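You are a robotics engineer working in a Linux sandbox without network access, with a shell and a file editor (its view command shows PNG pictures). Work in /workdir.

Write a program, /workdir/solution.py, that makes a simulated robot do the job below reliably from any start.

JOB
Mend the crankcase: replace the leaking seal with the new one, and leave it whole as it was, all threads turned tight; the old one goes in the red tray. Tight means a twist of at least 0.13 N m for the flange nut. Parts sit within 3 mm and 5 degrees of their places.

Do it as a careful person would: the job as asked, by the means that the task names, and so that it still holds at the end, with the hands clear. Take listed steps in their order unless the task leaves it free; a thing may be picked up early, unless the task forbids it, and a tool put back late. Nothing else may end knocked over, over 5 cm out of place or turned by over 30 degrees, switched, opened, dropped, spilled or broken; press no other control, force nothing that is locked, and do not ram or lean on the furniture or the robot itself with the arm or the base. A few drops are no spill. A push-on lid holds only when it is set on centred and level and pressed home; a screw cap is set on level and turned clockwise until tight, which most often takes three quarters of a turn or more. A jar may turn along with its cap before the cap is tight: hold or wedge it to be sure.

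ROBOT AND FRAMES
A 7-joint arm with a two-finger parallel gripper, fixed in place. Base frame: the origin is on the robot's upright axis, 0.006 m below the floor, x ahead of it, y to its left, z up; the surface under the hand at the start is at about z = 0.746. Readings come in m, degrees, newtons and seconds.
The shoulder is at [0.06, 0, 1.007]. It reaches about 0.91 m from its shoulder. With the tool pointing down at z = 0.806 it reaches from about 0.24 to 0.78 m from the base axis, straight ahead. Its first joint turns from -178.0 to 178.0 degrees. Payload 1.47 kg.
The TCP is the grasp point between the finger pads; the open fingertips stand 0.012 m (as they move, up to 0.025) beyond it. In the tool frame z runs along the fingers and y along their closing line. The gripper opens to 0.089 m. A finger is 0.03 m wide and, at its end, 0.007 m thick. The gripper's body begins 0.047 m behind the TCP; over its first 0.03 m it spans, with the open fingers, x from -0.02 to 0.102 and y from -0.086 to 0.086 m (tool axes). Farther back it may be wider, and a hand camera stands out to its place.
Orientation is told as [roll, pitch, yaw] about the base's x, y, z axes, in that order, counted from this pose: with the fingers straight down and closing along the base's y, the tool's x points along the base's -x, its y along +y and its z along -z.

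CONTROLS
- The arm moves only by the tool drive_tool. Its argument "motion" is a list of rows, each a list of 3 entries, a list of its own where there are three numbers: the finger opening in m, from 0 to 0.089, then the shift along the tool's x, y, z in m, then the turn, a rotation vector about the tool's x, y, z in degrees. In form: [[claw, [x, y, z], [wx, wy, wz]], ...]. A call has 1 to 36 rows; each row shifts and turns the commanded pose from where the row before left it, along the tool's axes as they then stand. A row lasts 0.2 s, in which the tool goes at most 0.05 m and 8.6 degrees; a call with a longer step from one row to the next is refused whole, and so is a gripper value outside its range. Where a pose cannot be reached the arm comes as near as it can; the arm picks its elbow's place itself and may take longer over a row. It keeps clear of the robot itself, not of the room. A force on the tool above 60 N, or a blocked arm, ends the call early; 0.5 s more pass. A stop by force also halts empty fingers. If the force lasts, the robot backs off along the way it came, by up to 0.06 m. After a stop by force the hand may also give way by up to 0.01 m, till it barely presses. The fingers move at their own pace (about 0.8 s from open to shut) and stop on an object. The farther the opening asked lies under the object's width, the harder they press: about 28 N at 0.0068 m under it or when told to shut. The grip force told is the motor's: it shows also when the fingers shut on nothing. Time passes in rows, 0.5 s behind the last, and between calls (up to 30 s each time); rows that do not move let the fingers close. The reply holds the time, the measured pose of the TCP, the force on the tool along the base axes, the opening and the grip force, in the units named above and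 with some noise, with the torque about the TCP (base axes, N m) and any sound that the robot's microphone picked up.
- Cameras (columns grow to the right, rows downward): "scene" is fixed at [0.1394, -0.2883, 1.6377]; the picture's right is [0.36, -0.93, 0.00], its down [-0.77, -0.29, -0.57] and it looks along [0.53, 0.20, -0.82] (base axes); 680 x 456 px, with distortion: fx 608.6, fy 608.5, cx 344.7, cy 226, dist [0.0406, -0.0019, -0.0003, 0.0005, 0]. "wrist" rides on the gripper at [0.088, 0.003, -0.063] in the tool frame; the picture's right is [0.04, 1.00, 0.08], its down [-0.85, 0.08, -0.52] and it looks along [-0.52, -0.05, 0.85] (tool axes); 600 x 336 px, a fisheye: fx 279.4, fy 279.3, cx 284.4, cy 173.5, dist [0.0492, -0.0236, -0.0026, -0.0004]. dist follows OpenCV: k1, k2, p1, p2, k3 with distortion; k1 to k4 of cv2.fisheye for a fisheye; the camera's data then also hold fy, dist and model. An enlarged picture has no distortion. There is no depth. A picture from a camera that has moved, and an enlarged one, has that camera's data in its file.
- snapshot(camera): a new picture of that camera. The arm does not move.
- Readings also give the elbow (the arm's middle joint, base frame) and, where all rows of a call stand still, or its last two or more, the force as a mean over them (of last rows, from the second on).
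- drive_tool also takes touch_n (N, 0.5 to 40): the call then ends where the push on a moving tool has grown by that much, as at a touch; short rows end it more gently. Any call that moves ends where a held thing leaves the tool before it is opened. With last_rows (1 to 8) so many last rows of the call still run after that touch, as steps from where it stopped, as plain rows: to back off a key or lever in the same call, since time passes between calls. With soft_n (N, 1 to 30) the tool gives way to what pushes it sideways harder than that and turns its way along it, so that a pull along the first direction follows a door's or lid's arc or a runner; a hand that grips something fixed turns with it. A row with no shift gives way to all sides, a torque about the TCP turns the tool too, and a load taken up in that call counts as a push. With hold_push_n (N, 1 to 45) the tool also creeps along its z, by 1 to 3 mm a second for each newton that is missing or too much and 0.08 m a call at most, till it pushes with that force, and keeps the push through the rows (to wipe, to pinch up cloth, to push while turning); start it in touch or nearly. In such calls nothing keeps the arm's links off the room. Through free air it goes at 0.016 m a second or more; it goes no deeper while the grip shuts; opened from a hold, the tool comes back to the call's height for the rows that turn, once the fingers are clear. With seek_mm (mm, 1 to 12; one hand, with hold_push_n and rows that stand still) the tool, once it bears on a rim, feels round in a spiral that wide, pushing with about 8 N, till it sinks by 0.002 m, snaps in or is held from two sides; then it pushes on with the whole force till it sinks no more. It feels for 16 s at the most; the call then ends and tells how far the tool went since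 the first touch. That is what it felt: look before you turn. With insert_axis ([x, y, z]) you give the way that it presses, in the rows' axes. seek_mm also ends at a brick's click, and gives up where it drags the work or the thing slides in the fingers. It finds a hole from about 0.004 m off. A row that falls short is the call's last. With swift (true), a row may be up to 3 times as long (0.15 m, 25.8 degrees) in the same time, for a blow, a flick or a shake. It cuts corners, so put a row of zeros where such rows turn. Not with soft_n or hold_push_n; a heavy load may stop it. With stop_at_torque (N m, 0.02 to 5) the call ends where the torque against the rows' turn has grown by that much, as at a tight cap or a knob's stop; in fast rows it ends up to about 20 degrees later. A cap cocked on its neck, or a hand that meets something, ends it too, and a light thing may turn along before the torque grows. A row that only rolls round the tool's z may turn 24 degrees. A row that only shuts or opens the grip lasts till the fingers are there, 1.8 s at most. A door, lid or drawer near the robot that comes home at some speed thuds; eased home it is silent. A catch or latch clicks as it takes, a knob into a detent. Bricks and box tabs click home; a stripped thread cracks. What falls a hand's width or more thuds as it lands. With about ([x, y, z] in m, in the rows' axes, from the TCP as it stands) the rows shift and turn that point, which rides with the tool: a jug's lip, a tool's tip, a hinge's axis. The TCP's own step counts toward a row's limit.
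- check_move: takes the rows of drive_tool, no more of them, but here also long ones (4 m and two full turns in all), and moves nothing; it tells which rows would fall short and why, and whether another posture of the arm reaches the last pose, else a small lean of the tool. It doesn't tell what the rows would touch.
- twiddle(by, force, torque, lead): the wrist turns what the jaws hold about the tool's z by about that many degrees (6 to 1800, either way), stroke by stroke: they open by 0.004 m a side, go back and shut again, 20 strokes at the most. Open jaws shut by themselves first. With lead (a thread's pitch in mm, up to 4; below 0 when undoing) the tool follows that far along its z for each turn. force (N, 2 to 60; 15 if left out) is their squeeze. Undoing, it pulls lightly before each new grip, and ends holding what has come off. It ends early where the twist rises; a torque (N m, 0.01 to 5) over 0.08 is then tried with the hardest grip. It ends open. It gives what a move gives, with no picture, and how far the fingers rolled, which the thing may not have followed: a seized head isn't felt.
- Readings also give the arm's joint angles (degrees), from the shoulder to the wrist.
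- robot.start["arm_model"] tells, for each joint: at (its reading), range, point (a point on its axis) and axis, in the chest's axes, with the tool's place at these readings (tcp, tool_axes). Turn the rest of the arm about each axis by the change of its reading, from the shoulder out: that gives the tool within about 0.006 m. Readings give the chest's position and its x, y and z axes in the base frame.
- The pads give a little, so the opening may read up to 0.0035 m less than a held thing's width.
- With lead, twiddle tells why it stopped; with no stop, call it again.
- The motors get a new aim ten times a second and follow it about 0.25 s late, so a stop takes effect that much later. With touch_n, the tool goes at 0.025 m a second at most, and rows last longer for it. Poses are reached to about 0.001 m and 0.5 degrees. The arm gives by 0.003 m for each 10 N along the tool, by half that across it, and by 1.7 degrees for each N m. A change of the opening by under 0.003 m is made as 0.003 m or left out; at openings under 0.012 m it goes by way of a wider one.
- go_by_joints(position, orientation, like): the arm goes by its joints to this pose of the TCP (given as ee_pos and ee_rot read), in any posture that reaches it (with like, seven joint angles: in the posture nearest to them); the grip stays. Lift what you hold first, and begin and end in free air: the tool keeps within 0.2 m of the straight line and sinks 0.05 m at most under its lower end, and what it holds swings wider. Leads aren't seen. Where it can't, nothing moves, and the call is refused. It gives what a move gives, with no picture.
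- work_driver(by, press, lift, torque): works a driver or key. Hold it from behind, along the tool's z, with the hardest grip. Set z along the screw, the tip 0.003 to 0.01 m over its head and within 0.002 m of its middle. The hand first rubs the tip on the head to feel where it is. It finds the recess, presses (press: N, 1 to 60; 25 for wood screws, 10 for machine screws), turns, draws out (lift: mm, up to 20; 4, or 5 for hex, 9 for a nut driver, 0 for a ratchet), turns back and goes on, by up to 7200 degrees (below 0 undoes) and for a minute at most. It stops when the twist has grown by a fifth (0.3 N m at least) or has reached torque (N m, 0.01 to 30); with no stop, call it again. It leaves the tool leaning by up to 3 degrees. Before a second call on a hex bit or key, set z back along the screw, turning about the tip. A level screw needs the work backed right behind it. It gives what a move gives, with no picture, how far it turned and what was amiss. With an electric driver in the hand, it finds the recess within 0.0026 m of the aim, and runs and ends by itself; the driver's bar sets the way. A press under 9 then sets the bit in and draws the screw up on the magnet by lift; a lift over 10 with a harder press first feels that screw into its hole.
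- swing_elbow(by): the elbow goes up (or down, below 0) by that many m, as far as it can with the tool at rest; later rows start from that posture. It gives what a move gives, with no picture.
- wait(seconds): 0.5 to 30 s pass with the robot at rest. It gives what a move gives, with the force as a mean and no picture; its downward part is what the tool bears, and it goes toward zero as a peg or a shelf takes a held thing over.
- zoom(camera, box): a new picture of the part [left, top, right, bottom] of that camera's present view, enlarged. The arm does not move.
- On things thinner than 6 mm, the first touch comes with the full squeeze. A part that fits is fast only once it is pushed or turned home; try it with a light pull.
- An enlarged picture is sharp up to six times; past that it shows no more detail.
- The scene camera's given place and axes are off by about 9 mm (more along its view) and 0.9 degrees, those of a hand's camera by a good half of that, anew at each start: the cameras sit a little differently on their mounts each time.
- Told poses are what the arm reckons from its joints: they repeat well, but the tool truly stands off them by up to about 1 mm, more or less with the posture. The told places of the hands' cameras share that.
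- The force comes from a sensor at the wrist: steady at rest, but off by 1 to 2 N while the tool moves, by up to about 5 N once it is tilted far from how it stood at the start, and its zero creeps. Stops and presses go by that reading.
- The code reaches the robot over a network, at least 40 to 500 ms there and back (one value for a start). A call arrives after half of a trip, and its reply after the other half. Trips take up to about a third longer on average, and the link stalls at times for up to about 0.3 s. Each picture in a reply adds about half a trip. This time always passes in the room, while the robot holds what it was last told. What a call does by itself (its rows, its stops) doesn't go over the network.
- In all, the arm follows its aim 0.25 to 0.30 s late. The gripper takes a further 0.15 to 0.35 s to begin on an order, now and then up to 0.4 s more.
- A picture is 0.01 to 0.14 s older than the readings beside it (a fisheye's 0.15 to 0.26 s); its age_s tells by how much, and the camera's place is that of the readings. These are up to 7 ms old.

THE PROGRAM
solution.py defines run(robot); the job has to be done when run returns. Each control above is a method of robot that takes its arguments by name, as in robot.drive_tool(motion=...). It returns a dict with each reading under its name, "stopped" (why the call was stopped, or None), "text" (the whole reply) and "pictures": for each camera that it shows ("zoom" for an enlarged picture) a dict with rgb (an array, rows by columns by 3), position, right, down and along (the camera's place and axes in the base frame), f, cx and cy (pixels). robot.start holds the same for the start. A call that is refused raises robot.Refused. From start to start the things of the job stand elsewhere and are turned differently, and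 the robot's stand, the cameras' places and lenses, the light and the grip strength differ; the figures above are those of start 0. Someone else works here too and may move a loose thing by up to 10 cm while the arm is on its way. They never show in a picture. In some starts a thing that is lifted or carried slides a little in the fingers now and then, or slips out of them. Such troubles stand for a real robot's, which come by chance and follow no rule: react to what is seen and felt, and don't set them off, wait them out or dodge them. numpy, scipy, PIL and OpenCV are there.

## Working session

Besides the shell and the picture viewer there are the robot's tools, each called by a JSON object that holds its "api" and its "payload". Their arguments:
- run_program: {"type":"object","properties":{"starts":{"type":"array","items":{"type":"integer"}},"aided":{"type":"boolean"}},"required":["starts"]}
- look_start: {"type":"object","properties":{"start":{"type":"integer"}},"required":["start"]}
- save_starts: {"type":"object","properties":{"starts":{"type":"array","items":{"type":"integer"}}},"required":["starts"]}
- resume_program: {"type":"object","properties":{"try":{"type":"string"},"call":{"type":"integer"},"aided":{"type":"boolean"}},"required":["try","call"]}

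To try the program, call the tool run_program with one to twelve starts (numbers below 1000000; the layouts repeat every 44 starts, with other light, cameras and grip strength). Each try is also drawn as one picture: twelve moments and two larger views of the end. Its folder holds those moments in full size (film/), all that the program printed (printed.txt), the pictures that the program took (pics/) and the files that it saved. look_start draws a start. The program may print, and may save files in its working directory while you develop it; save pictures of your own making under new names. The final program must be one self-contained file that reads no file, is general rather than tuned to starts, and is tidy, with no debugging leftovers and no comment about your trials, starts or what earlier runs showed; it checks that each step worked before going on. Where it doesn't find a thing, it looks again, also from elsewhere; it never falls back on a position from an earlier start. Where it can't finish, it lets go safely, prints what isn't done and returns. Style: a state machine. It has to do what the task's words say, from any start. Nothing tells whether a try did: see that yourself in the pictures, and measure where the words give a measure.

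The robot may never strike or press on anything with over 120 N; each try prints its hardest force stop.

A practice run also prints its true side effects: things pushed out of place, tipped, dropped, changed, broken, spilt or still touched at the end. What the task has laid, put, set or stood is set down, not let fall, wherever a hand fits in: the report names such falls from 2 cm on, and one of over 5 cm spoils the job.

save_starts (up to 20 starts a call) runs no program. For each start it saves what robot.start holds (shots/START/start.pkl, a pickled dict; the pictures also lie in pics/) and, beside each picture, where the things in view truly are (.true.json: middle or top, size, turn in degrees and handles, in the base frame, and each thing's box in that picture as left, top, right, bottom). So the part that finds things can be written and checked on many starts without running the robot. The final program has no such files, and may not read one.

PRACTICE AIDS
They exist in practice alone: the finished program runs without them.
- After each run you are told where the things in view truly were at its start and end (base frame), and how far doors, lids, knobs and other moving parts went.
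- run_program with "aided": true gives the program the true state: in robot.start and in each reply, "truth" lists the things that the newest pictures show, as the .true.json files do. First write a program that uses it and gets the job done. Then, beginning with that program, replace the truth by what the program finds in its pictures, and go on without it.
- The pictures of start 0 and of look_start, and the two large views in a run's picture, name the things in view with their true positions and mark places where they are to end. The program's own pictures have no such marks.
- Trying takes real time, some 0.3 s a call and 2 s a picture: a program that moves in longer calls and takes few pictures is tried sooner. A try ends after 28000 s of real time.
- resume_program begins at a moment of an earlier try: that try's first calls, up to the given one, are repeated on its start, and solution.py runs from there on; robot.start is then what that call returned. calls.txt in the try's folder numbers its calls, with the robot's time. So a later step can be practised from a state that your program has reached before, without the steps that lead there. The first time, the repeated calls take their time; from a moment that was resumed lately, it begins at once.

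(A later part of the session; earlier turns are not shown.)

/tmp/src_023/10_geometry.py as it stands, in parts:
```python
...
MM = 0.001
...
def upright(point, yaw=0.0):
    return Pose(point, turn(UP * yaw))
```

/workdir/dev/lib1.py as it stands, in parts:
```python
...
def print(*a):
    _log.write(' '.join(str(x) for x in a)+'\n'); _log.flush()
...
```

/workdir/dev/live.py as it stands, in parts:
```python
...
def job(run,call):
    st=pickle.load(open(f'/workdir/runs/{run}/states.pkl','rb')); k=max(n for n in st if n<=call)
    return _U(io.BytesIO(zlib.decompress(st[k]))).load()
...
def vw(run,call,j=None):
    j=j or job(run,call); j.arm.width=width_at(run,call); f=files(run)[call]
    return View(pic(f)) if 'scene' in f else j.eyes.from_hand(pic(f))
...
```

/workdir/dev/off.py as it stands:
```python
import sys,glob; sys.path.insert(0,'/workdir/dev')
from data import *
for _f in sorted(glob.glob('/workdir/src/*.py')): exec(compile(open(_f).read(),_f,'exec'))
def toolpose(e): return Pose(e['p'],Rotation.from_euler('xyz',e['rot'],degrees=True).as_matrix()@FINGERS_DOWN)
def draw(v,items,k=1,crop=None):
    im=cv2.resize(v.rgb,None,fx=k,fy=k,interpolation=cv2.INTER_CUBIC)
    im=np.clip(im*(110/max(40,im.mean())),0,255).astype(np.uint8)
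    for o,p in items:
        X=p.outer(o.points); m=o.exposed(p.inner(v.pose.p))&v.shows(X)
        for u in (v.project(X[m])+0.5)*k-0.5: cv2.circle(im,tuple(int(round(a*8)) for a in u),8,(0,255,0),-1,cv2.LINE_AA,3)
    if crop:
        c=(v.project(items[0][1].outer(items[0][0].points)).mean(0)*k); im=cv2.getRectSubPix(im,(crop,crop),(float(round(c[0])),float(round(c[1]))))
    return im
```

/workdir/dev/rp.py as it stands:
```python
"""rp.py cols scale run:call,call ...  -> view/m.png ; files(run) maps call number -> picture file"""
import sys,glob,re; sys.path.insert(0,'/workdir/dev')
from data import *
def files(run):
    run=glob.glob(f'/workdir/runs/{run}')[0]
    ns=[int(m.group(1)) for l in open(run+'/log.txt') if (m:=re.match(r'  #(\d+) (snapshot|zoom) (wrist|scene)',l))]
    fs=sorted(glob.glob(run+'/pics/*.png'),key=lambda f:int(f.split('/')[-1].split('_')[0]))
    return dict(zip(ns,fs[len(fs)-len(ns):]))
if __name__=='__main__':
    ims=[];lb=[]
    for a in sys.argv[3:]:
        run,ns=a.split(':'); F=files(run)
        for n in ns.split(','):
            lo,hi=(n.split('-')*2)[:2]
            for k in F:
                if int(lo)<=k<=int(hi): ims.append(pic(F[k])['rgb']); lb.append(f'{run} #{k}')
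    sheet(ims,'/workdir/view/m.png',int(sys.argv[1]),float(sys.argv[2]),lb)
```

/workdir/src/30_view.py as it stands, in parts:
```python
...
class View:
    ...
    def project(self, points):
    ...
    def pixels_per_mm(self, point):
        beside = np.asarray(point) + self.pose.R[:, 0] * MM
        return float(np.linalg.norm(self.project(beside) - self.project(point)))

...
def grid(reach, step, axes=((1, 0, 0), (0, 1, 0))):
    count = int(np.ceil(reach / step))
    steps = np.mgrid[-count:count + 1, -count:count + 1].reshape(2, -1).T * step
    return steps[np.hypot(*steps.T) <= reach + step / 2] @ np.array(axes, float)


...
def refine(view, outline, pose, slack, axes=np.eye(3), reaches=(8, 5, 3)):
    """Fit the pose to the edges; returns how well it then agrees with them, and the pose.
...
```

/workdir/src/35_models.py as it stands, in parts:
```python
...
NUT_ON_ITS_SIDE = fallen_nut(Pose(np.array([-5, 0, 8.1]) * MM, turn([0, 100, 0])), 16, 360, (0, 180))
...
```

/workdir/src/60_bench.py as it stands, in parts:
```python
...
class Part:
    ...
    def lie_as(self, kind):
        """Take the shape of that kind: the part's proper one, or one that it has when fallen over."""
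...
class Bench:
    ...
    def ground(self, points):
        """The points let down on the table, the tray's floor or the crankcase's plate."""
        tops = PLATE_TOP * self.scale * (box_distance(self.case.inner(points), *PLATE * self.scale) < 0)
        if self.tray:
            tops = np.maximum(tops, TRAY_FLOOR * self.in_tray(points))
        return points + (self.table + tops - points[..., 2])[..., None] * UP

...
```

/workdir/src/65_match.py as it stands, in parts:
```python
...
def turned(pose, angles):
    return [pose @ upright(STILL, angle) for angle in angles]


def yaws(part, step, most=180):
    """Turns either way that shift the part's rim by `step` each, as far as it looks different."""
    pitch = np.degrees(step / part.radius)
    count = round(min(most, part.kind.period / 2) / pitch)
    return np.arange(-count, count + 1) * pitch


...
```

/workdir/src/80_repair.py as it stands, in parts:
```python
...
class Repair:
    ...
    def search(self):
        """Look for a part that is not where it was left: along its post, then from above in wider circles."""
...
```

```bash
cd /workdir && cat src/50_arm.py src/60_bench.py; cat dev/t_any.py; cat dev/inject.py
```

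```text
# ---------------------------------------------------------------- the arm and its cameras

STILL = [0.0, 0.0, 0.0]


class Trouble(Exception):
    """A step did not go as it should."""


class Arm:
    """Drives the arm, and keeps its latest readings and the pose it was last told to take."""

    def __init__(self, robot):
        self.robot = robot
        self.heard = ""
        self.read(robot.start)
        self.aim, self.claw = self.pose, min(self.width, WIDEST)

    def read(self, reply):
        axes = Rotation.from_euler("xyz", reply["ee_rot"], degrees=True).as_matrix()
        self.pose = Pose(reply["ee_pos"], axes @ FINGERS_DOWN)
        self.force = np.array(reply["contact_force"])
        self.twist = reply["ft_torque"][2]
        self.width = reply["width"]
        self.heard += str(reply.get("heard") or "")
        return reply.get("stopped")

    def drive(self, rows, **stops):
        """Run the rows; returns why they were cut short, or None."""
        for first in range(0, len(rows), 36):
            stopped = self.read(self.robot.drive_tool(motion=rows[first:first + 36], **stops))
            if stopped and "left the tool" in stopped:
                self.aim = self.pose
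                raise Trouble("the part slipped out of the fingers")
            if stopped:
                return stopped
        return None

    def follow(self, poses, **stops):
        steps = [a.inverse() @ b for a, b in zip([self.aim] + poses, poses)]
        stopped = self.drive([[self.claw, step.p.round(7).tolist(), turn_vector(step.R).round(5).tolist()]
                              for step in steps], **stops)
        self.aim = poses[-1]
        return stopped

    def move(self, *goals):
        """Go through free air by way of the goals and come to rest; what is left over trims the next move."""
        poses, goals = [], [reachable(goal) for goal in goals]
        for start, goal in zip((self.aim, *goals), goals):
            sinking = start.p[2] - goal.p[2] > flat_distance(start.p, goal.p)
            poses += way(start, goal, 0.018 if sinking else 0.04) + [goal]
        stopped = self.follow(poses + [goals[-1]])
        if stopped or np.linalg.norm(self.pose.p - self.aim.p) > 0.008:
            self.aim = self.pose
            raise Trouble(f"the arm did not get there ({stopped or 'out of reach'})")
        self.aim = blend(self.aim, self.pose, 0.4)

    def align(self, goal):
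        """Go to the goal, and again while the readings show the hand to be off it."""
        goal = reachable(goal)
        for _ in range(3):
            self.move(goal)
            if flat_distance(self.pose.p, goal.p) < 0.55 * MM and abs(wrap(self.pose.yaw - goal.yaw)) < 0.25:
                break

    def feel(self, goal, force, step=2 * MM):
        """Go slowly up or down to the goal; returns True if the push grew by `force` on the way."""
        start, goal = self.aim, reachable(goal)
        stopped = self.follow(way(start, goal, step, eased=False), touch_n=force)
        if stopped:
            self.aim = blend(start, goal, np.clip((self.pose.p - start.p)[2] / (goal.p - start.p)[2], 0, 1))
        return bool(stopped)

    def wiggle(self, goal):
        """Creep to the goal, turning to and fro about the tool's axis."""
        poses = [blend(self.aim, goal, row / 36) @ upright(STILL, 16 * np.sin(row * np.pi / 6)) for row in range(1, 37)]
        if self.follow(poses, touch_n=15):
            self.aim = self.pose

    def seek(self):
        """Feel round with the held part for the way over the tip it bears on, and let it down from there."""
        self.drive([[self.claw, STILL, STILL]] * 3, hold_push_n=8, seek_mm=5)
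        self.aim = self.pose

    def unfold(self, goal):
        """Go to the goal by the joints, into the posture with the elbow up."""
        angles = Rotation.from_matrix(goal.R @ FINGERS_DOWN).as_euler("xyz", degrees=True)
        stopped = self.read(self.robot.go_by_joints(
            position=goal.p.tolist(), orientation=angles.tolist(),
            like=[outward(goal.p), 20, 0, 100, 0, 80, outward(goal.p) - wrist_angles(goal)[1]]))
        self.aim = self.pose if stopped else goal
        if stopped:
            raise Trouble(f"the arm did not get there ({stopped})")
        self.move(goal)

    def grip(self, width):
        self.claw = float(np.clip(width, 0, WIDEST))
        self.drive([[self.claw, STILL, STILL]] * 2)

    def roll(self, angle, step=20, **stops):
        """Turn clockwise about the tool's axis; returns True if a stop ended it."""
        count = int(np.ceil(abs(angle) / step)) or 1
        stopped = self.drive([[self.claw, STILL, [0, 0, angle / count]]] * count, **stops)
        if stopped:
            angle = wrap(self.aim.yaw - self.pose.yaw)
        self.aim = self.aim @ Pose(STILL, turn(UP * angle))
        return bool(stopped)

    def strokes(self, angle, opening, climbs):
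        """For each climb: open, swing back rising by it, shut as before and turn clockwise by `angle`.

        Returns True if it ended early because the thing has become hard to turn.
        """
        slack, shut, opened = self.twist, [self.claw, STILL, STILL], [opening, STILL, STILL]
        back, ahead = [0, 0, -angle / 3], [0, 0, angle / 3]
        for first in range(0, len(climbs), 3):
            rows = []
            for climb in climbs[first:first + 3]:
                rise = (UP * climb @ self.aim.R).tolist()
                rows += [opened, [opening, rise, back], [opening, STILL, back], [opening, STILL, back], opened]
                rows += [shut] + [[self.claw, STILL, ahead]] * 3 + [shut]
                self.aim = self.aim.shifted(UP * climb)
            stopped = self.drive(rows)
            if stopped:
                self.aim = self.pose
                raise Trouble(f"turning was cut short ({stopped})")
            if (self.twist - slack) * np.sign(angle) > 0.07:
                return True
        return False


class Eyes:
    """Takes pictures, and keeps how the hand's camera truly sits on the hand."""

    def __init__(self, robot, arm):
        self.robot, self.arm = robot, arm
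        self.lens = robot.snapshot(camera="wrist")["pictures"]["wrist"]
        self.mount = self.told_mount = arm.pose.inverse() @ told_pose(self.lens)

    def from_hand(self, picture):
        tool = told_pose(picture) @ self.told_mount.inverse()
        return View(picture, tool @ self.mount, tool, self.arm.width)

    def overhead(self, place, side, lean=20):
        """The tool pose that brings the camera to the place; at the usual lean it looks about straight down."""
        axes = hand_axes(side, lean)
        return Pose(place - axes @ self.mount.p, axes)

    def scene(self):
        return View(self.robot.snapshot(camera="scene")["pictures"]["scene"])

    def wide(self):
        return self.from_hand(self.robot.snapshot(camera="wrist")["pictures"]["wrist"])

    def close_up(self, points, margin):
        """An enlarged picture of the points and a margin round them."""
        view = View(self.lens, self.arm.pose @ self.mount)
        size = np.array(view.rgb.shape[1::-1])
        pixels = view.project(points)
        half = np.ptp(pixels, axis=0).max() / 2 + margin / MM * view.pixels_per_mm(points.mean(0))
        half = np.clip(half, 50, size[1] / 2)
        middle = np.clip((pixels.min(0) + pixels.max(0)) / 2, half, size - half)
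        box = np.concatenate([middle - half, middle + half]).round(1).tolist()
        return self.from_hand(self.robot.zoom(camera="wrist", box=box)["pictures"]["zoom"])

    def calibrate(self, sightings, case, top):
        """Fit the camera's mount and the crankcase's pose and scale together; returns the latter two.

        A sighting is (view, point as seen, that point on the nominal crankcase); `top` is the
        height at which the pump's top was felt.
        """
        rays = np.array([view.pose.inner(seen) for view, seen, _ in sightings])
        rays /= np.linalg.norm(rays, axis=1, keepdims=True)
        doubts = np.array([6, 6, 6, 0.4, 0.4, 0.4, 30, 30, 2, 4])

        def unpack(values):
            scale = 1 + values[9] / 100
            pose = case.nudged(np.array([*values[6:8], 0, 0, 0, values[8]]))
            return self.told_mount.nudged(values[:6]), pose.at(top - PUMP_TOP * scale), scale

        def misses(values):
            mount, pose, scale = unpack(values)
            points = [(view.tool @ mount).inner(pose.outer(point * scale)) for view, _, point in sightings]
            return np.concatenate([np.cross(points, rays).ravel() / (0.2 * MM), values / doubts])

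        fit = least_squares(misses, np.zeros(10))
        if np.abs(fit.fun).max() > 6:
            raise Trouble("the views of the crankcase do not agree")
        self.mount, case, scale = unpack(fit.x)
        return case, scale


# ---------------------------------------------------------------- what is known of the bench

class Part:
    """One loose part: where it belongs, where it was last seen, and how it lies in the hand."""

    def __init__(self, kind, case, scale, stud=None):
        self.proper, self.scale, self.name = kind, scale, kind.name
        self.lie_as(kind)
        place = np.zeros(3) if stud is None else heading(stud) * STUD_CIRCLE
        self.seat = case @ upright((place + UP * kind.seat) * scale, stud or 0)
        self.side = self.seat.yaw + kind.sides[0]
        self.post_top = case.p[2] + kind.post[1] * scale
        self.posts = [(case.outer((heading(angle) * out + UP * top) * scale), radius * scale + 0.2 * MM)
                      for angle, out, (radius, top) in [(0, 0, SHAFT)] + [(a, STUD_CIRCLE, STUD) for a in STUD_BEARINGS]]
        self.pose = self.seat
        self.hold = None
        self.fast = True                 # whether it sits home in the crankcase
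        self.square = True               # whether it was gripped with the hand upright
        self.laid = False                # whether the hand has set it down in the tray
        self.thread = 0.0                # how far a nut has been screwed up from its seat

    def lie_as(self, kind):
        """Take the shape of that kind: the part's proper one, or one that it has when fallen over."""
        self.kind = kind
        self.outline, self.bulk = kind.outline.scaled(self.scale), kind.bulk * self.scale
        self.width, self.pinch = kind.width * self.scale, kind.pinch * self.scale
        self.opening = min(WIDEST, self.width + kind.gap)
        self.height = self.bulk[:, 3].max()
        self.radius = (np.hypot(self.bulk[:, 0], self.bulk[:, 1]) + self.bulk[:, 2]).max()

    def on_post(self, pose=None):
        pose = pose or self.pose
        return flat_distance(pose.p, self.seat.p) < 5 * MM and pose.p[2] < self.post_top + 2.5 * MM

    @property
    def squeeze(self):
        return LIGHT_SQUEEZE if self.kind.soft and not self.on_post() else self.kind.squeeze

    def outline_in(self, view, pose):
        """Its outline as the fingers squash it, with the shaft and the studs that hide some of it."""
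        outline, posts = self.outline, list(self.outline.posts)
        if self.on_post(pose):
            posts += [(*pose.inner(tip)[:2], radius, 0, pose.inner(tip)[2]) for tip, radius in self.posts]
        squash = min(1, view.width / self.width) if self.kind.soft else 1
        return Outline([(outline.points * [1, squash, 1], outline.tangents, outline.facing)], posts)

    def surface(self):
        """Points round its bulk, in its own frame."""
        return np.array([heading(angle) * radius + (x, y, z) for x, y, radius, top in self.bulk
                         for z in (0, top) for angle in range(0, 360, 30)])

    def grasp(self, side, lean=0.0, floor=-np.inf):
        """The tool pose that pinches it with the camera toward `side`, the fingertips clear of `floor`."""
        axes = hand_axes(side, lean)
        pinch = self.pose.outer(self.pinch)
        slope = axes[2, 0]
        aside = -5 * MM if self.kind.fallen else np.clip(-20 * MM * slope, -8 * MM, 8 * MM)
        room = pinch[2] - floor - 1.2 * MM - 15 * MM * abs(slope) - aside * slope
        bite = min(self.kind.bite, room / -axes[2, 2])
        return Pose(pinch - axes @ [aside, 0, tip_reach(self.width) - bite], axes)


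class Bench:
    """The crankcase and what stands round it; tells where the hand and the parts have room."""

    def __init__(self, case, scale):
        self.case, self.scale, self.table = case, scale, case.p[2]
        self.nuts, self.spacers = ([Part(kind, case, scale, stud) for stud in STUD_BEARINGS] for kind in (NUT, SPACER))
        self.pump, self.shield, self.old_seal, self.new_seal = (
            Part(kind, case, scale) for kind in (PUMP, SHIELD, OLD_SEAL, NEW_SEAL))
        self.new_seal.pose, self.new_seal.fast = None, False
        self.parts = [*self.nuts, *self.spacers, self.pump, self.shield, self.old_seal, self.new_seal]
        self.leaflet = self.tray = self.tray_size = None
        self.bare = np.ones(PLAN.shape[:2], bool)

    def standing(self, without=None):
        return [part for part in self.parts if part.pose and not part.hold and part is not without]

    def in_tray(self, points, margin=0.0):
        return box_distance(self.tray.inner(points), -self.tray_size / 2, self.tray_size / 2) < -margin

    def ground(self, points):
        """The points let down on the table, the tray's floor or the crankcase's plate."""
        tops = PLATE_TOP * self.scale * (box_distance(self.case.inner(points), *PLATE * self.scale) < 0)
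        if self.tray:
            tops = np.maximum(tops, TRAY_FLOOR * self.in_tray(points))
        return points + (self.table + tops - points[..., 2])[..., None] * UP

    def heights(self, points, margin, without=None):
        """How high the known things stand within `margin` of each point."""
        tops = PLATE_TOP * self.scale * (box_distance(self.case.inner(points), *PLATE * self.scale) < margin)
        if self.tray:
            outside = box_distance(self.tray.inner(points), -self.tray_size / 2, self.tray_size / 2)
            tops = np.maximum(tops, TRAY_RIM * (abs(outside + 2 * MM) < margin + 2 * MM))
        if self.leaflet:
            local = self.leaflet.inner(points)
            slope = np.clip((local[..., 0] + 2 * margin) / LEAFLET_DEPTH, 0, 1) * LEAFLET_HEIGHT
            near = box_distance(local, np.zeros(2), np.array([2 * LEAFLET_DEPTH, LEAFLET_WIDTH])) < 2 * margin
            tops = np.maximum(tops, slope * near)
        tops = tops + self.table
        bulks = [(self.case, CASTING_BULK * self.scale)] + [(part.pose, part.bulk) for part in self.standing(without)]
        for pose, bulk in bulks:
            for x, y, radius, top in bulk:
                ends = pose.outer([[x, y, 0], [x, y, top]])
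                tilted = np.sin(np.radians(pose.tilt))
                near = np.linalg.norm((points - ends.mean(0))[..., :2], axis=-1) < radius + margin + tilted * top / 2
                tops = np.maximum(tops, near * (ends[:, 2].max() + tilted * radius))
        return tops

    def clearance(self, points, margin, without=None):
        return float((points[..., 2] - self.heights(points, margin, without)).min())

    def raised(self, tool, width, without=None):
        """The tool pose, raised if need be till the hand is clear of everything."""
        return tool.shifted(UP * max(0, 8 * MM - self.clearance(tool.outer(hand_points(width)), 6 * MM, without)))

    def roomiest(self, choices, part):
        """Of (cost, tool pose) pairs, the pose in reach that is cheapest and leaves the hand most room."""
        hand, rated = hand_points(part.opening), []
        for cost, tool in choices:
            if in_reach(tool):
                points = tool.outer(hand)
                low = points[(points[:, 2] < self.table + 0.03)]
                cost += abs(wrist_angles(tool)[1] - outward(tool.p)) / 180
                cost += 3 * (~self.bare[plan_cell(low)]).sum() / (len(low) + 1)
                for margin, penalty in ((0.5 * MM, 50), (3 * MM, 6), (7 * MM, 2), (15 * MM, 1)):
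                    overlap = -self.clearance(points, margin, part)
                    cost += penalty * (1 + overlap / 0.02) * (overlap > 0)
                rated.append((cost, tool))
        if not rated:
            raise Trouble(f"the {part.name} or its place is out of reach")
        return min(rated, key=lambda pair: pair[0])[1]

    def grasp(self, part):
        """The tool pose that takes the part; a seal that is tilted on the shaft is pinched so as to level it."""
        if part.on_post():
            if part.kind.soft and part.pose.tilt > 3:
                return part.grasp(part.side + wrap(bearing(part.pose.R[:, 2]) + 90 - part.side, 180))
            period = part.kind.period
            turned = wrap(part.pose.yaw + part.kind.sides[0] - part.side, period) if period else 0
            return part.grasp(part.side + turned)
        floor = part.pose.outer(part.surface())[:, 2].min()
        leans = (-12,) if part.kind.fallen else (0, 12, 24, 36, -15)
        choices = [(4 * bool(lean) + abs(lean) / 30 + bool(side), part.grasp(part.pose.yaw + side, lean, floor))
                   for side in part.kind.sides for lean in leans]
        return self.roomiest(choices, part)

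    def free_spot(self, part):
        """A spot of bare table in easy reach, with room round it for the part and the hand."""
        near = toward(part.seat.p, 0.42, 0.42, 0)
        room = ndimage.distance_transform_edt(self.bare) * CELL + 0.01
        room = np.minimum(room, box_distance(self.case.inner(PLAN), *PLATE * self.scale) - 0.01)
        for other in self.standing(part):
            place = self.free_spot(other) if other is self.pump and other.on_post() else other.pose.p
            extra = 0.02 * (PUMP in (other.kind, part.kind))
            room = np.minimum(room, np.linalg.norm((PLAN - place)[..., :2], axis=-1) - other.radius - extra)
        if self.tray:
            room = np.minimum(room, box_distance(self.tray.inner(PLAN), -self.tray_size / 2, self.tray_size / 2))
        out = np.linalg.norm((PLAN - SHOULDER)[..., :2], axis=-1)
        cost = np.linalg.norm((PLAN - near)[..., :2], axis=-1) + 20 * np.maximum(0, part.radius + 0.045 - room)
        cost += 10 * np.maximum(0, abs(out - 0.48) - 0.14) + 10 * np.maximum(0, 0.3 + part.radius - PLAN @ self.case.R[:, 0])
        cell = np.unravel_index(cost.argmin(), cost.shape)
        if room[cell] < part.radius + 0.015:
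            raise Trouble(f"there is no room on the bench for the {part.name}")
        return at_height(PLAN[cell], self.table)


from live import *
import time
for run,call,c in [('028_start83',195,(273,-338)),('028_start78',129,(458,45)),('028_start85',163,(606,-47)),('028_start76',87,(539,93)),('026_start77',458,(404,-85))]:
    j=job(run,call); fs=files(run); call=min(k for k in fs if k>=call and 'zoom' in fs[k]); v=vw(run,call,j); B=j.bench; part=j.part
    places=B.ground(np.array([*c,0])*MM+grid(0.115,1.5*MM)); places=places[B.heights(places,0,part)<places[:,2]+MM]; t=time.time(); L=[]
    for n,kind in (('up',NUT),('side',NUT_ON_ITS_SIDE),('down',NUT_UPSIDE_DOWN)):
        part.lie_as(kind); L+=[(round(float(s),2),n,(p.p[:2]*1e3).round().astype(int).tolist(),round(p.yaw)) for s,p in match_anywhere(v,part,places,1.5*MM)]
    print(run,call,c,sorted(L,reverse=True)[:5],round(time.time()-t))
import random
_G['_drops']={}
_drive=Arm.drive
def _where(job,part):
    found=[]
    for cam in ('scene','wrist'):
        job.robot.snapshot(camera=cam); found+=[t for t in _RB.truth if t['name']==_NAMES.get(part.name,part.name)]
    others=[o for o in job.bench.parts if o.kind is part.kind and o is not part]
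    found=[t for t in found if all(flat_distance(t['centre'],o.pose.p)>0.006 for o in others)]
    return found[0] if found else None
_G['_where']=_where
def drive(s,rows,_drive=_drive,job=job,random=random,**stops):
    part=job.part; key=(id(part),job.goal)
    if part and part.hold and job.state.name in('PARK','FIT','DISCARD') and len(rows)>10 and not stops and _drops.get(key,0)<2 and random.random()<(0.25 if part.kind is PUMP else RATE):
        _drops[key]=_drops.get(key,0)+1
        k=random.randrange(len(rows)); wide=min(WIDEST,part.width+0.005)
        _drive(s,rows[:k]+[[wide,*r[1:]] for r in rows[k:k+2]]); _drive(s,[[s.claw,STILL,STILL]]*2); s.aim=s.pose
        t=_where(job,part); p=(s.pose@part.hold).p; B=job.bench
        _log('DROP',part.name,job.goal.name,'from',_r(B.case.inner(p)*1e3,0),'to',t and (_r(B.case.inner(t['centre'])*1e3,0),'tilt',t['tilt'],'moved',round(flat_distance(t['centre'],p)*1e3)))
        raise Trouble('injected drop')
    return _drive(s,rows,**stops)
Arm.drive=drive
```

```bash
cd /workdir && cat src/30_view.py src/40_spot.py; cat dev/live.py; cat dev/t_nut.py
```

```text
# ---------------------------------------------------------------- pictures

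def sample(image, pixels):
    """Bilinear values of `image` at an array of pixels, zero outside."""
    flat = np.clip(pixels.reshape(-1, 2), -9, 9999).astype(np.float32)
    padded = np.resize(flat, (1 + len(flat) // 512, 512, 2))
    values = cv2.remap(image, padded, None, cv2.INTER_LINEAR)
    return values.reshape(-1, *image.shape[2:])[:len(flat)].reshape(pixels.shape[:-1] + image.shape[2:])


def told_pose(picture):
    axes = np.column_stack([picture["right"], picture["down"], picture["along"]])
    return Pose(picture["position"], Rotation.from_matrix(axes).as_matrix())


class View:
    """A picture, the pose of its camera and, for the hand's camera, the hand that is in the way."""

    def __init__(self, picture, pose=None, tool=None, width=None):
        self.picture = picture
        self.rgb = picture["rgb"]
        self.pose = pose or told_pose(picture)
        self.tool, self.width = tool, width

    def project(self, points):
        lens = self.picture
        x, y, z = np.moveaxis(self.pose.inner(points), -1, 0)
        if lens.get("model") == "fisheye":
            radius = np.hypot(x, y) + 1e-9
            angle = np.minimum(np.arctan2(radius, z), 1.5)
            gain = angle * np.polyval([*lens["dist"][::-1], 1], angle ** 2) / radius
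        else:
            gain = 1 / np.maximum(z, 1e-3)
            if lens.get("dist") is not None:
                square = np.minimum((x * x + y * y) * gain ** 2, 1.0)
                gain = gain * (1 + lens["dist"][0] * square + lens["dist"][1] * square ** 2)
        return np.stack([lens["cx"] + lens["f"] * gain * x,
                         lens["cy"] + lens.get("fy", lens["f"]) * gain * y], -1)

    def pixels_per_mm(self, point):
        beside = np.asarray(point) + self.pose.R[:, 0] * MM
        return float(np.linalg.norm(self.project(beside) - self.project(point)))

    def shows(self, points, margin=3):
        """Which points lie in the picture and are not behind a finger."""
        pixels = self.project(points)
        height, width = self.rgb.shape[:2]
        rays = self.pose.inner(points)
        shown = ((pixels > margin) & (pixels < [width - 1 - margin, height - 1 - margin])).all(-1)
        shown &= rays[..., 2] > 0.52 * np.linalg.norm(rays, axis=-1)
        if self.tool is not None:
            eye = self.tool.inner(self.pose.p)
            rays = self.tool.inner(points) - eye + 1e-9
            for low, high in finger_boxes(self.width):
                a, b = (low - eye) / rays, (high - eye) / rays
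                enter, leave = np.minimum(a, b).max(-1), np.maximum(a, b).min(-1)
                shown &= (enter > leave) | (enter > 1)
        return shown

    def channels(self, blur):
        """Log brightness, yellow against blue, and green against purple."""
        smooth = cv2.GaussianBlur(self.rgb.astype(np.float32), (0, 0), blur)
        r, g, b = np.moveaxis(np.log(smooth + 12), -1, 0)
        return np.stack([(r + g + b) / 3, r - b, g - (r + b) / 2], -1)

    @lru_cache(2)
    def gradients(self, blur):
        image = self.channels(blur)
        return tuple(cv2.Sobel(image, -1, *order, scale=1 / 8) for order in ((1, 0), (0, 1)))

    @lru_cache(2)
    def grain(self, blur):
        """The direction of edges as (cos, sin) of the doubled angle, of length 1 at a clear edge."""
        fine = max(1.0, 0.6 * blur)
        gx, gy = self.gradients(fine)
        xx, yy, xy = (cv2.GaussianBlur(v.sum(-1), (0, 0), blur) for v in (gx * gx, gy * gy, gx * gy))
        return np.stack([xx - yy, 2 * xy], -1) / (xx + yy + FAINT_EDGE ** 2 / (fine ** 2 + blur ** 2))[..., None]


# ---------------------------------------------------------------- outlines and their fitting

FAINT_EDGE = 0.03


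class Outline:
    """Points on a part's edges, their tangents, and the way each must face the camera to be seen."""

    def __init__(self, curves, posts=()):
        self.points, self.tangents, self.facing = (np.concatenate(part) for part in zip(*curves))
        self.posts = np.array(posts, float).reshape(-1, 5)

    def scaled(self, scale):
        return Outline([(self.points * scale, self.tangents, self.facing)], self.posts * scale)

    def exposed(self, eye):
        """Which points the part itself leaves free toward `eye`; posts are (x, y, radius, low, high)."""
        rays = eye - self.points
        free = (rays * self.facing).sum(-1) > 0.1 * np.linalg.norm(rays, axis=-1)
        for x, y, radius, low, high in self.posts:
            span = np.sort(np.clip((np.array([[low], [high]]) - self.points[:, 2]) / rays[:, 2], 0, 1), 0)
            offset = self.points[:, :2] - [x, y]
            nearest = np.clip(-(offset * rays[:, :2]).sum(-1) / (rays[:, :2] ** 2).sum(-1), *span)
            miss = np.linalg.norm(offset + nearest[:, None] * rays[:, :2], axis=-1)
            free &= (miss > radius) | (span[1] < 1e-3)
        return free


def ring(radius, z, rim="top", centre=(0, 0), arc=(0, 360), count=48):
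    """A level circle, sizes in mm. A "top" rim shows from above, a "side" rim on its near half."""
    angles = np.radians(np.linspace(*arc, count, endpoint=False))
    outward = np.column_stack([np.cos(angles), np.sin(angles), 0 * angles])
    facing = {"top": 0 * outward + UP, "bottom": 0 * outward - UP, "side": outward}[rim]
    return (outward * radius + [*centre, z]) * MM, np.cross(UP, outward), facing


def line(a, b, count=10, facing=UP):
    a, b = np.array(a, float), np.array(b, float)
    steps = np.linspace(0.12, 0.88, count)[:, None]
    return ((a + steps * (b - a)) * MM, np.tile((b - a) / np.linalg.norm(b - a), (count, 1)),
            np.tile(facing, (count, 1)))


def polygon(corners, count=10):
    return [line(a, b, count) for a, b in zip(corners, [*corners[1:], corners[0]])]


def image_normals(view, points, tangents):
    pixels = view.project(points)
    along = view.project(points + 1e-4 * tangents) - pixels
    along /= np.linalg.norm(along, axis=-1, keepdims=True) + 1e-12
    return pixels, np.stack([-along[..., 1], along[..., 0]], -1)


def agreement(view, outline, pose, blur, shifts=np.zeros((1, 3))):
    """How well the picture's edges run along the outline (-1 to 1), for each shift of the pose."""
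    exposed = outline.exposed(pose.inner(view.pose.p))
    points = pose.outer(outline.points[exposed]) + shifts[:, None]
    pixels, normals = image_normals(view, points, outline.tangents[exposed] @ pose.R.T)
    nx, ny = normals[..., 0], normals[..., 1]
    grain = sample(view.grain(blur), pixels)
    shown = view.shows(points)
    total = ((grain[..., 0] * (nx * nx - ny * ny) + grain[..., 1] * 2 * nx * ny) * shown).sum(-1)
    return total / np.maximum(shown.sum(-1), 0.6 * exposed.sum() + 1)


def grid(reach, step, axes=((1, 0, 0), (0, 1, 0))):
    count = int(np.ceil(reach / step))
    steps = np.mgrid[-count:count + 1, -count:count + 1].reshape(2, -1).T * step
    return steps[np.hypot(*steps.T) <= reach + step / 2] @ np.array(axes, float)


def search(view, outline, poses, shifts, step, count=3):
    """The best few of `poses` with `shifts` (a grid of that step), no two of them side by side."""
    blur = round(max(1.0, 0.6 * step / MM * view.pixels_per_mm(poses[0].p)), 1)
    sparse = Outline([(outline.points[::2], outline.tangents[::2], outline.facing[::2])], outline.posts)
    batches = np.array_split(shifts, 1 + len(shifts) // 500)
    scores = np.array([np.concatenate([agreement(view, sparse, pose, blur, batch) for batch in batches])
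                       for pose in poses])
    places = np.array([pose.p + shifts for pose in poses])
    found = []
    for _ in range(count):
        which, where = np.unravel_index(scores.argmax(), scores.shape)
        found.append(poses[which].shifted(shifts[where]))
        scores[np.linalg.norm(places - found[-1].p, axis=-1) < 2.5 * step] = -1
    return found


class Edges:
    """The picture's edges next to an outline at a pose, looked for within `reach` pixels."""

    def __init__(self, view, outline, pose, reach):
        points = pose.outer(outline.points)
        chosen = np.flatnonzero(outline.exposed(pose.inner(view.pose.p)) & view.shows(points, reach + 2))
        self.points, self.pixels, self.normals = np.zeros((0, 3)), np.zeros((0, 2)), np.zeros((0, 2))
        if not len(chosen):
            return
        pixels, normals = image_normals(view, points[chosen], outline.tangents[chosen] @ pose.R.T)
        offsets = np.arange(-reach - 0.25, reach + 0.3, 0.25)
        probes = pixels[:, None] + offsets[:, None] * normals[:, None]
        gx, gy = (sample(image, probes) for image in view.gradients(1.5))
        strength = np.linalg.norm(gx * normals[:, :1, None] + gy * normals[:, 1:, None], axis=-1)
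        strength = ndimage.gaussian_filter1d(strength, 2.0, axis=1, mode="nearest")
        inner = strength[:, 1:-1]
        peaks = inner * (inner >= strength[:, :-2]) * (inner > strength[:, 2:])
        chosen_peak = (np.sqrt(peaks) * np.exp(-0.5 * (offsets[1:-1] / reach) ** 2)).argmax(1)
        weight = np.minimum(1, peaks[np.arange(len(peaks)), chosen_peak] / FAINT_EDGE)
        self.points = outline.points[chosen]
        self.pixels = pixels + offsets[1:-1][chosen_peak, None] * normals
        self.normals = normals * weight[:, None]

    def misses(self, view, pose):
        return ((view.project(pose.outer(self.points)) - self.pixels) * self.normals).sum(-1)


def refine(view, outline, pose, slack, axes=np.eye(3), reaches=(8, 5, 3)):
    """Fit the pose to the edges; returns how well it then agrees with them, and the pose.

    `slack` tells how far each of the pose's six values may be off (mm, degrees).
    """
    slack = np.array(slack, float)
    start, values = pose, np.zeros(6)
    for reach in reaches:
        edges = Edges(view, outline, pose, reach)

        def misses(values):
            return np.concatenate([edges.misses(view, start.nudged(values * slack, axes)), values])

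        values = least_squares(misses, values, loss="soft_l1", f_scale=reach / 5, max_nfev=15).x
        pose = start.nudged(values * slack, axes)
    return agreement(view, outline, pose, 1.5)[0], pose


def best(rated, least=-np.inf):
    """The thing with the highest score among (score, thing) pairs, or None if none scores over `least`."""
    return max([(least, None), *rated], key=lambda pair: pair[0])[1]


# ---------------------------------------------------------------- spotting things from afar

CELL = 3 * MM
PLAN = np.stack(np.meshgrid(np.arange(-0.45, 1.0, CELL), np.arange(-0.95, 0.95, CELL), [0.0],
                            indexing="ij"), -1)[:, :, 0]


def plan_cell(point):
    cell = np.round((np.asarray(point) - PLAN[0, 0])[..., :2] / CELL).astype(int)
    return tuple(np.moveaxis(np.clip(cell, 0, np.array(PLAN.shape[:2]) - 1), -1, 0))


def from_above(view, z):
    """The picture's colour channels laid on the plan at height z, and which cells it shows."""
    points = PLAN + UP * z
    return sample(view.channels(0.8), view.project(points)), view.shows(points)


def local_mean(values, shown, size):
    blurred = [cv2.GaussianBlur(v.astype(np.float32), (0, 0), size / CELL) for v in (values * shown, shown)]
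    return blurred[0] / np.maximum(blurred[1], 1e-3)


def spot_crankcase(view, table):
    """Poses that put the crankcase's brass marks round a grey body, each with its score (up to 1)."""
    layers = {}
    for z in {mark[2] for mark in BRASS_MARKS}:
        colours, shown = from_above(view, table + z)
        yellow = colours[..., 1] + colours[..., 2]
        spots = local_mean(yellow, shown, 4 * MM) - local_mean(yellow, shown, 13 * MM)
        spots = 0.7 * ndimage.maximum_filter(spots * shown, 3) + 0.3 * ndimage.maximum_filter(spots * shown, 5)
        layers[z] = np.tanh(spots / 0.2)
    colours, shown = from_above(view, table + 0.06)
    yellow = colours[..., 1] + colours[..., 2]
    grey = np.tanh((local_mean(yellow, shown, 0.09) - local_mean(yellow, shown, 0.04)) / 0.06) * shown
    rated = []
    for yaw in range(-180, 180, 3):
        score = 2 * grey
        for mark in BRASS_MARKS:
            score += np.roll(layers[mark[2]], -np.round(turn(UP * yaw) @ mark / CELL).astype(int)[:2], (0, 1))
        cell = np.unravel_index(score.argmax(), score.shape)
        rated.append((score[cell] / (2 + len(BRASS_MARKS)), upright(at_height(PLAN[cell], table), yaw)))
    return rated


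def peaks(values, least, apart, count=3):
    """The plan's points with the highest values, each with its value."""
    tops = (values == ndimage.maximum_filter(values, int(apart / CELL))) & (values > least)
    return sorted(zip(values[tops], PLAN[tops]), key=lambda peak: -peak[0])[:count]


def spot_blue(view, table):
    """Places with a blue patch of a seal's size."""
    colours, shown = from_above(view, table + 0.01)
    blue = -colours[..., 1]
    patch = local_mean(blue, shown, 0.01) - local_mean(blue, shown, 0.04)
    return peaks(patch * shown, 0.25, 0.06)


def spot_trays(view, table):
    """Poses and sizes of the red patches that have a tray's shape, the reddest first."""
    colours, shown = from_above(view, table + 0.7 * TRAY_RIM)
    red = colours[..., 1] / 2 - colours[..., 2]
    inside, around = local_mean(red, shown, 0.015), local_mean(red, shown, 0.2)
    for _, point in peaks((inside - around) * shown, 0.18, 0.15):
        cell = plan_cell(point)
        patches, _ = ndimage.label(ndimage.binary_fill_holes(shown & (red > (inside[cell] + around[cell]) / 2)))
        cells = PLAN[patches == patches[cell]][:, :2]
        middle, sides, angle = cv2.minAreaRect(cells.astype(np.float32))
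        if 0.065 < min(sides) < 0.125 and 0.09 < max(sides) < 0.16:
            yield upright([*middle, table], angle), np.array(sides)


def spot_leaflet(view, case):
    """The pose of the leaflet's lower right corner, looked for round the crankcase, and its score."""
    guesses = [case @ upright([0.2, 0, 0], yaw) for yaw in range(-24, 25, 4)]
    pose = search(view, LEAFLET, guesses, grid(0.3, 8 * MM), 8 * MM)[0]
    return agreement(view, LEAFLET, pose, 3.0)[0], pose


def spot_bare_table(views, case):
    """The cells of the plan that some picture shows as plain, in one sheet with the crankcase's surroundings."""
    plain = np.zeros(PLAN.shape[:2], bool)
    for view in views:
        colours, shown = from_above(view, case.p[2])
        shown = ndimage.binary_erosion(shown, iterations=3)
        contrast = np.linalg.norm([ndimage.gaussian_gradient_magnitude(colours[..., i], 1) for i in range(3)], axis=0)
        smooth = shown & (ndimage.maximum_filter(contrast, 5) < max(0.035, 3.5 * np.median(contrast[shown])))
        sheets, _ = ndimage.label(smooth)
        beside = smooth & (abs(box_distance(case.inner(PLAN), *PLATE) - 0.03) < 0.015)
        plain |= (np.bincount(sheets[beside], minlength=sheets.max() + 1) > 200)[sheets]
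    return plain


"""offline access to dev runs: job(run,call) -> nearest earlier pickled state; vw(run,call) -> View"""
import sys; sys.path.insert(0,'/workdir/dev')
import off; from off import *
from rp import files
import pickle,zlib,io,re
class _U(pickle.Unpickler):
    def persistent_load(s,k): return None if k=='_RB' else eval(k,vars(off))
def job(run,call):
    st=pickle.load(open(f'/workdir/runs/{run}/states.pkl','rb')); k=max(n for n in st if n<=call)
    return _U(io.BytesIO(zlib.decompress(st[k]))).load()
def width_at(run,call):
    w=0.089
    for l in open(f'/workdir/runs/{run}/log.txt'):
        m=re.match(r'  #(\d+) t.* w (\S+) ',l)
        if m and int(m.group(1))<=call: w=float(m.group(2))/1e3
    return w
def vw(run,call,j=None):
    j=j or job(run,call); j.arm.width=width_at(run,call); f=files(run)[call]
    return View(pic(f)) if 'scene' in f else j.eyes.from_hand(pic(f))
def looks(run,name,kinds=('match','held')):
    """(call, kind, score, line) of the logged looks at a part"""
    n=0
    for l in open(f'/workdir/runs/{run}/log.txt'):
        if m:=re.match(r'  #(\d+)',l): n=int(m.group(1))
        if (m:=re.match(r'    (match|held) (.*) score \[?([-\d.]+)',l)) and m.group(2)==name and m.group(1) in kinds: yield n,m.group(1),float(m.group(3)),l
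from live import *
def fallen_nut(tilt, lift, fl=1.4, ch=4.7):
    corners = [heading(a) * 7.25 for a in range(30, 391, 60)]
    curves = [ring(8, 0, "bottom"), ring(ch, 0, "bottom", count=24), ring(8, 0, "side"), ring(4.08, 10.6, count=24)]
    for a, b in zip(corners, corners[1:]):
        flat = (a + b) / np.linalg.norm(a + b)
        curves += [line(a + UP * 10.6, b + UP * 10.6, 6, facing) for facing in (flat, UP)]
        curves += [line(corner + UP * 2, corner + UP * 10.6, 6, flat) for corner in (a, b)]
    rest = Pose(UP * lift * MM, turn([0, tilt, 0]))
    return Outline([(rest.outer(p), t @ rest.R.T, f @ rest.R.T) for p, t, f in curves])
O={'side':(fallen_nut(100,8.1),range(0,360,10)),'down':(fallen_nut(180,10.6),range(0,60,10)),'up':(NUT.outline,range(0,60,10))}
ims=[]
for run,call,c in [('028_start83',148,(391,-44)),('028_start83',150,(391,-44)),('028_start83',197,(273,-338)),('028_start83',199,(273,-338)),('028_start78',131,(458,45)),('028_start83',195,(273,-338))]:
    j=job(run,call); fs=files(run); call=min(k for k in fs if k>=call and 'zoom' in fs[k]); v=vw(run,call,j); g=upright([c[0]*MM,c[1]*MM,j.bench.table]); R={}
    for k,(o,ang) in O.items():
        o=o.scaled(j.bench.scale)
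        R[k]=max((refine(v,o,p,[3,3,0,0,0,10]) for p in search(v,o,turned(g,ang),grid(0.015,0.6*MM),0.6*MM)),key=lambda r:r[0])+(o,)
    print(run,call,{k:round(float(r[0]),2) for k,r in R.items()})
    s,p,o=R['down' if '78' in run else 'side']; ims.append(draw(v,[(o,p)],2.5,400))
cv2.imwrite('../view/m.png',np.vstack([np.hstack(ims[:3]),np.hstack(ims[3:])])[...,::-1])
```

```bash
cd /workdir/dev && timeout 500 python3 t_any.py
```

```text
028_start83 195 (273, -338) [(0.55, 'down', [273, -338], 32), (0.53, 'up', [271, -339], -2)] 23
028_start78 130 (458, 45) [(0.95, 'down', [458, 45], 22), (0.86, 'up', [458, 45], 19), (0.59, 'up', [535, 23], -39)] 20
028_start85 163 (606, -47) [(0.57, 'up', [575, -116], -17)] 13
028_start76 87 (539, 93) [(0.51, 'up', [547, -1], 16)] 13
026_start77 458 (404, -85) [(0.87, 'up', [404, -85], 15), (0.64, 'down', [404, -86], -12)] 23
```

```bash
cd /workdir/dev && cat > t_any2.py <<'E'
from live import *
import time
ims=[]
for run,call,c in [('028_start83',195,(273,-338)),('028_start85',163,(606,-47)),('028_start76',87,(539,93))]:
    j=job(run,call); fs=files(run); call=min(k for k in fs if k>=call and 'zoom' in fs[k]); v=vw(run,call,j); B=j.bench; part=j.part
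    c=B.ground(np.array([*c,0])*MM); part.lie_as(NUT_ON_ITS_SIDE)
    print(run,call,'px/mm',v.pixels_per_mm(c), v.project(c), len(yaws(part,3*MM)))
    for step,ys in ((1.5*MM,3*MM),(1.5*MM,1.5*MM),(0.7*MM,1.5*MM)):
        R=[refine(v,part.outline,p,[3,3,0,0,0,10],reaches=(5,3,2)) for p in search(v,part.outline,turned(upright(c),yaws(part,ys)),grid(0.012,step),step,3)]
        print('  ',step,ys,[(round(float(s),2),round(p.yaw)) for s,p in R])
    x,y=v.project(c).astype(int); im=np.pad(v.rgb,((60,60),(60,60),(0,0)))[max(0,y):y+120,max(0,x):x+120]
    if im.shape[:2]==(120,120): ims.append(cv2.resize(im,(360,360),interpolation=cv2.INTER_CUBIC))
cv2.imwrite('../view/m.png',np.hstack(ims)[...,::-1])
E
python3 t_any2.py
```

```text
028_start83 195 px/mm 1.9735047239783512 [315.4611328  298.22995574] 19
   0.0015 0.003 [(0.53, -178), (0.35, 0), (0.35, 0)]
   0.0015 0.0015 [(0.53, -178), (0.35, 0), (0.37, 178)]
   0.0007 0.0015 [(0.53, -178), (0.35, 174), (0.39, -177)]
028_start85 163 px/mm 1.9549158258168973 [289.35637603 287.52724429] 17
   0.0015 0.003 [(0.51, 133), (0.48, -62), (0.36, -6)]
   0.0015 0.0015 [(0.51, 133), (0.48, -62), (0.39, -175)]
   0.0007 0.0015 [(0.51, 133), (0.48, -62), (0.45, 130)]
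028_start76 87 px/mm 1.9328002262445239 [320.0509539  262.87490513] 19
   0.0015 0.003 [(0.39, 21), (0.41, 22), (0.42, 1)]
   0.0015 0.0015 [(0.39, 21), (0.42, 11), (0.39, 9)]
   0.0007 0.0015 [(0.4, 20), (0.4, 23), (0.4, 11)]
```

View /workdir/view/m.png

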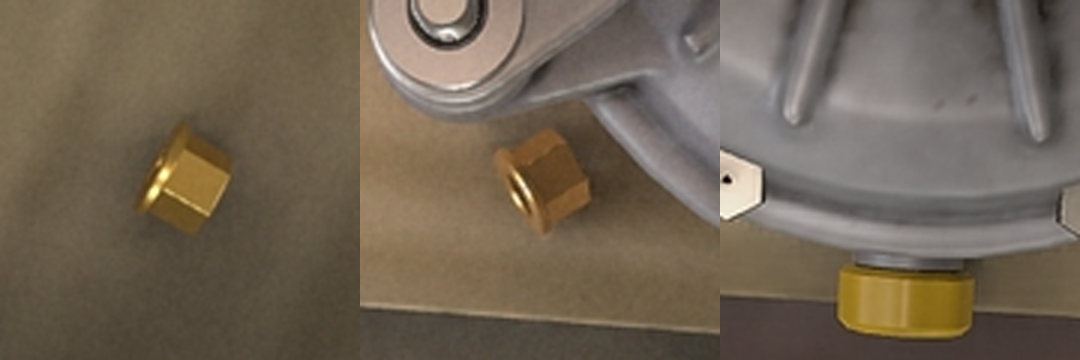

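```bash
cd /workdir/dev && cat > t_any2.py <<'E'
from live import *
import time
ims=[]
for run,call,c in [('028_start83',195,(273,-338)),('028_start85',163,(606,-47)),('028_start83',197,(273,-338))]:
    j=job(run,call); fs=files(run); call=min(k for k in fs if k>=call and 'zoom' in fs[k]); v=vw(run,call,j); B=j.bench; part=j.part
    c=B.ground(np.array([*c,0])*MM); part.lie_as(NUT_ON_ITS_SIDE)
    R=[]
    for g in turned(upright(c),range(0,360,15)):
        p=search(v,part.outline,[g],grid(0.012,0.7*MM),0.7*MM,1)[0]
        R.append(refine(v,part.outline,p,[3,3,0,0,0,10],reaches=(5,3,2)))
    print([(round(float(s),2),round(p.yaw)) for s,p in R])
    s,p=max(R,key=lambda r:r[0]); ims.append(draw(v,[(part.outline,p)],2.5,400))
cv2.imwrite('../view/m.png',np.hstack(ims)[...,::-1])
E
python3 t_any2.py
```

```text
[(0.33, 0), (0.31, 11), (0.24, 28), (0.16, 47), (0.21, 65), (0.32, 80), (0.3, 82), (0.17, 105), (0.19, 117), (0.15, 136), (0.27, 155), (0.53, 179), (0.53, -178), (0.48, -172), (0.16, -153), (0.1, -139), (0.21, -111), (0.25, -98), (0.28, -87), (0.28, -82), (0.18, -63), (0.11, -44), (0.2, -29), (0.35, -9)]
[(0.37, -2), (0.32, 13), (0.29, 30), (0.18, 43), (0.12, 61), (0.14, 80), (0.13, 86), (0.34, 114), (0.37, 118), (0.51, 134), (0.26, 157), (0.33, 172), (0.38, -175), (0.43, -166), (0.44, -157), (0.26, -135), (0.1, -114), (0.2, -107), (0.2, -86), (0.39, -72), (0.48, -61), (0.35, -52), (0.18, -26), (0.31, -14)]
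[(0.29, 1), (0.38, 10), (0.23, 25), (0.13, 45), (0.16, 57), (0.2, 76), (0.18, 90), (0.21, 106), (0.21, 121), (0.13, 134), (0.15, 148), (0.39, 168), (0.71, -179), (0.3, -165), (0.12, -148), (0.12, -135), (0.13, -118), (0.22, -106), (0.22, -92), (0.16, -76), (0.08, -61), (0.15, -47), (0.13, -31), (0.24, -17)]
```

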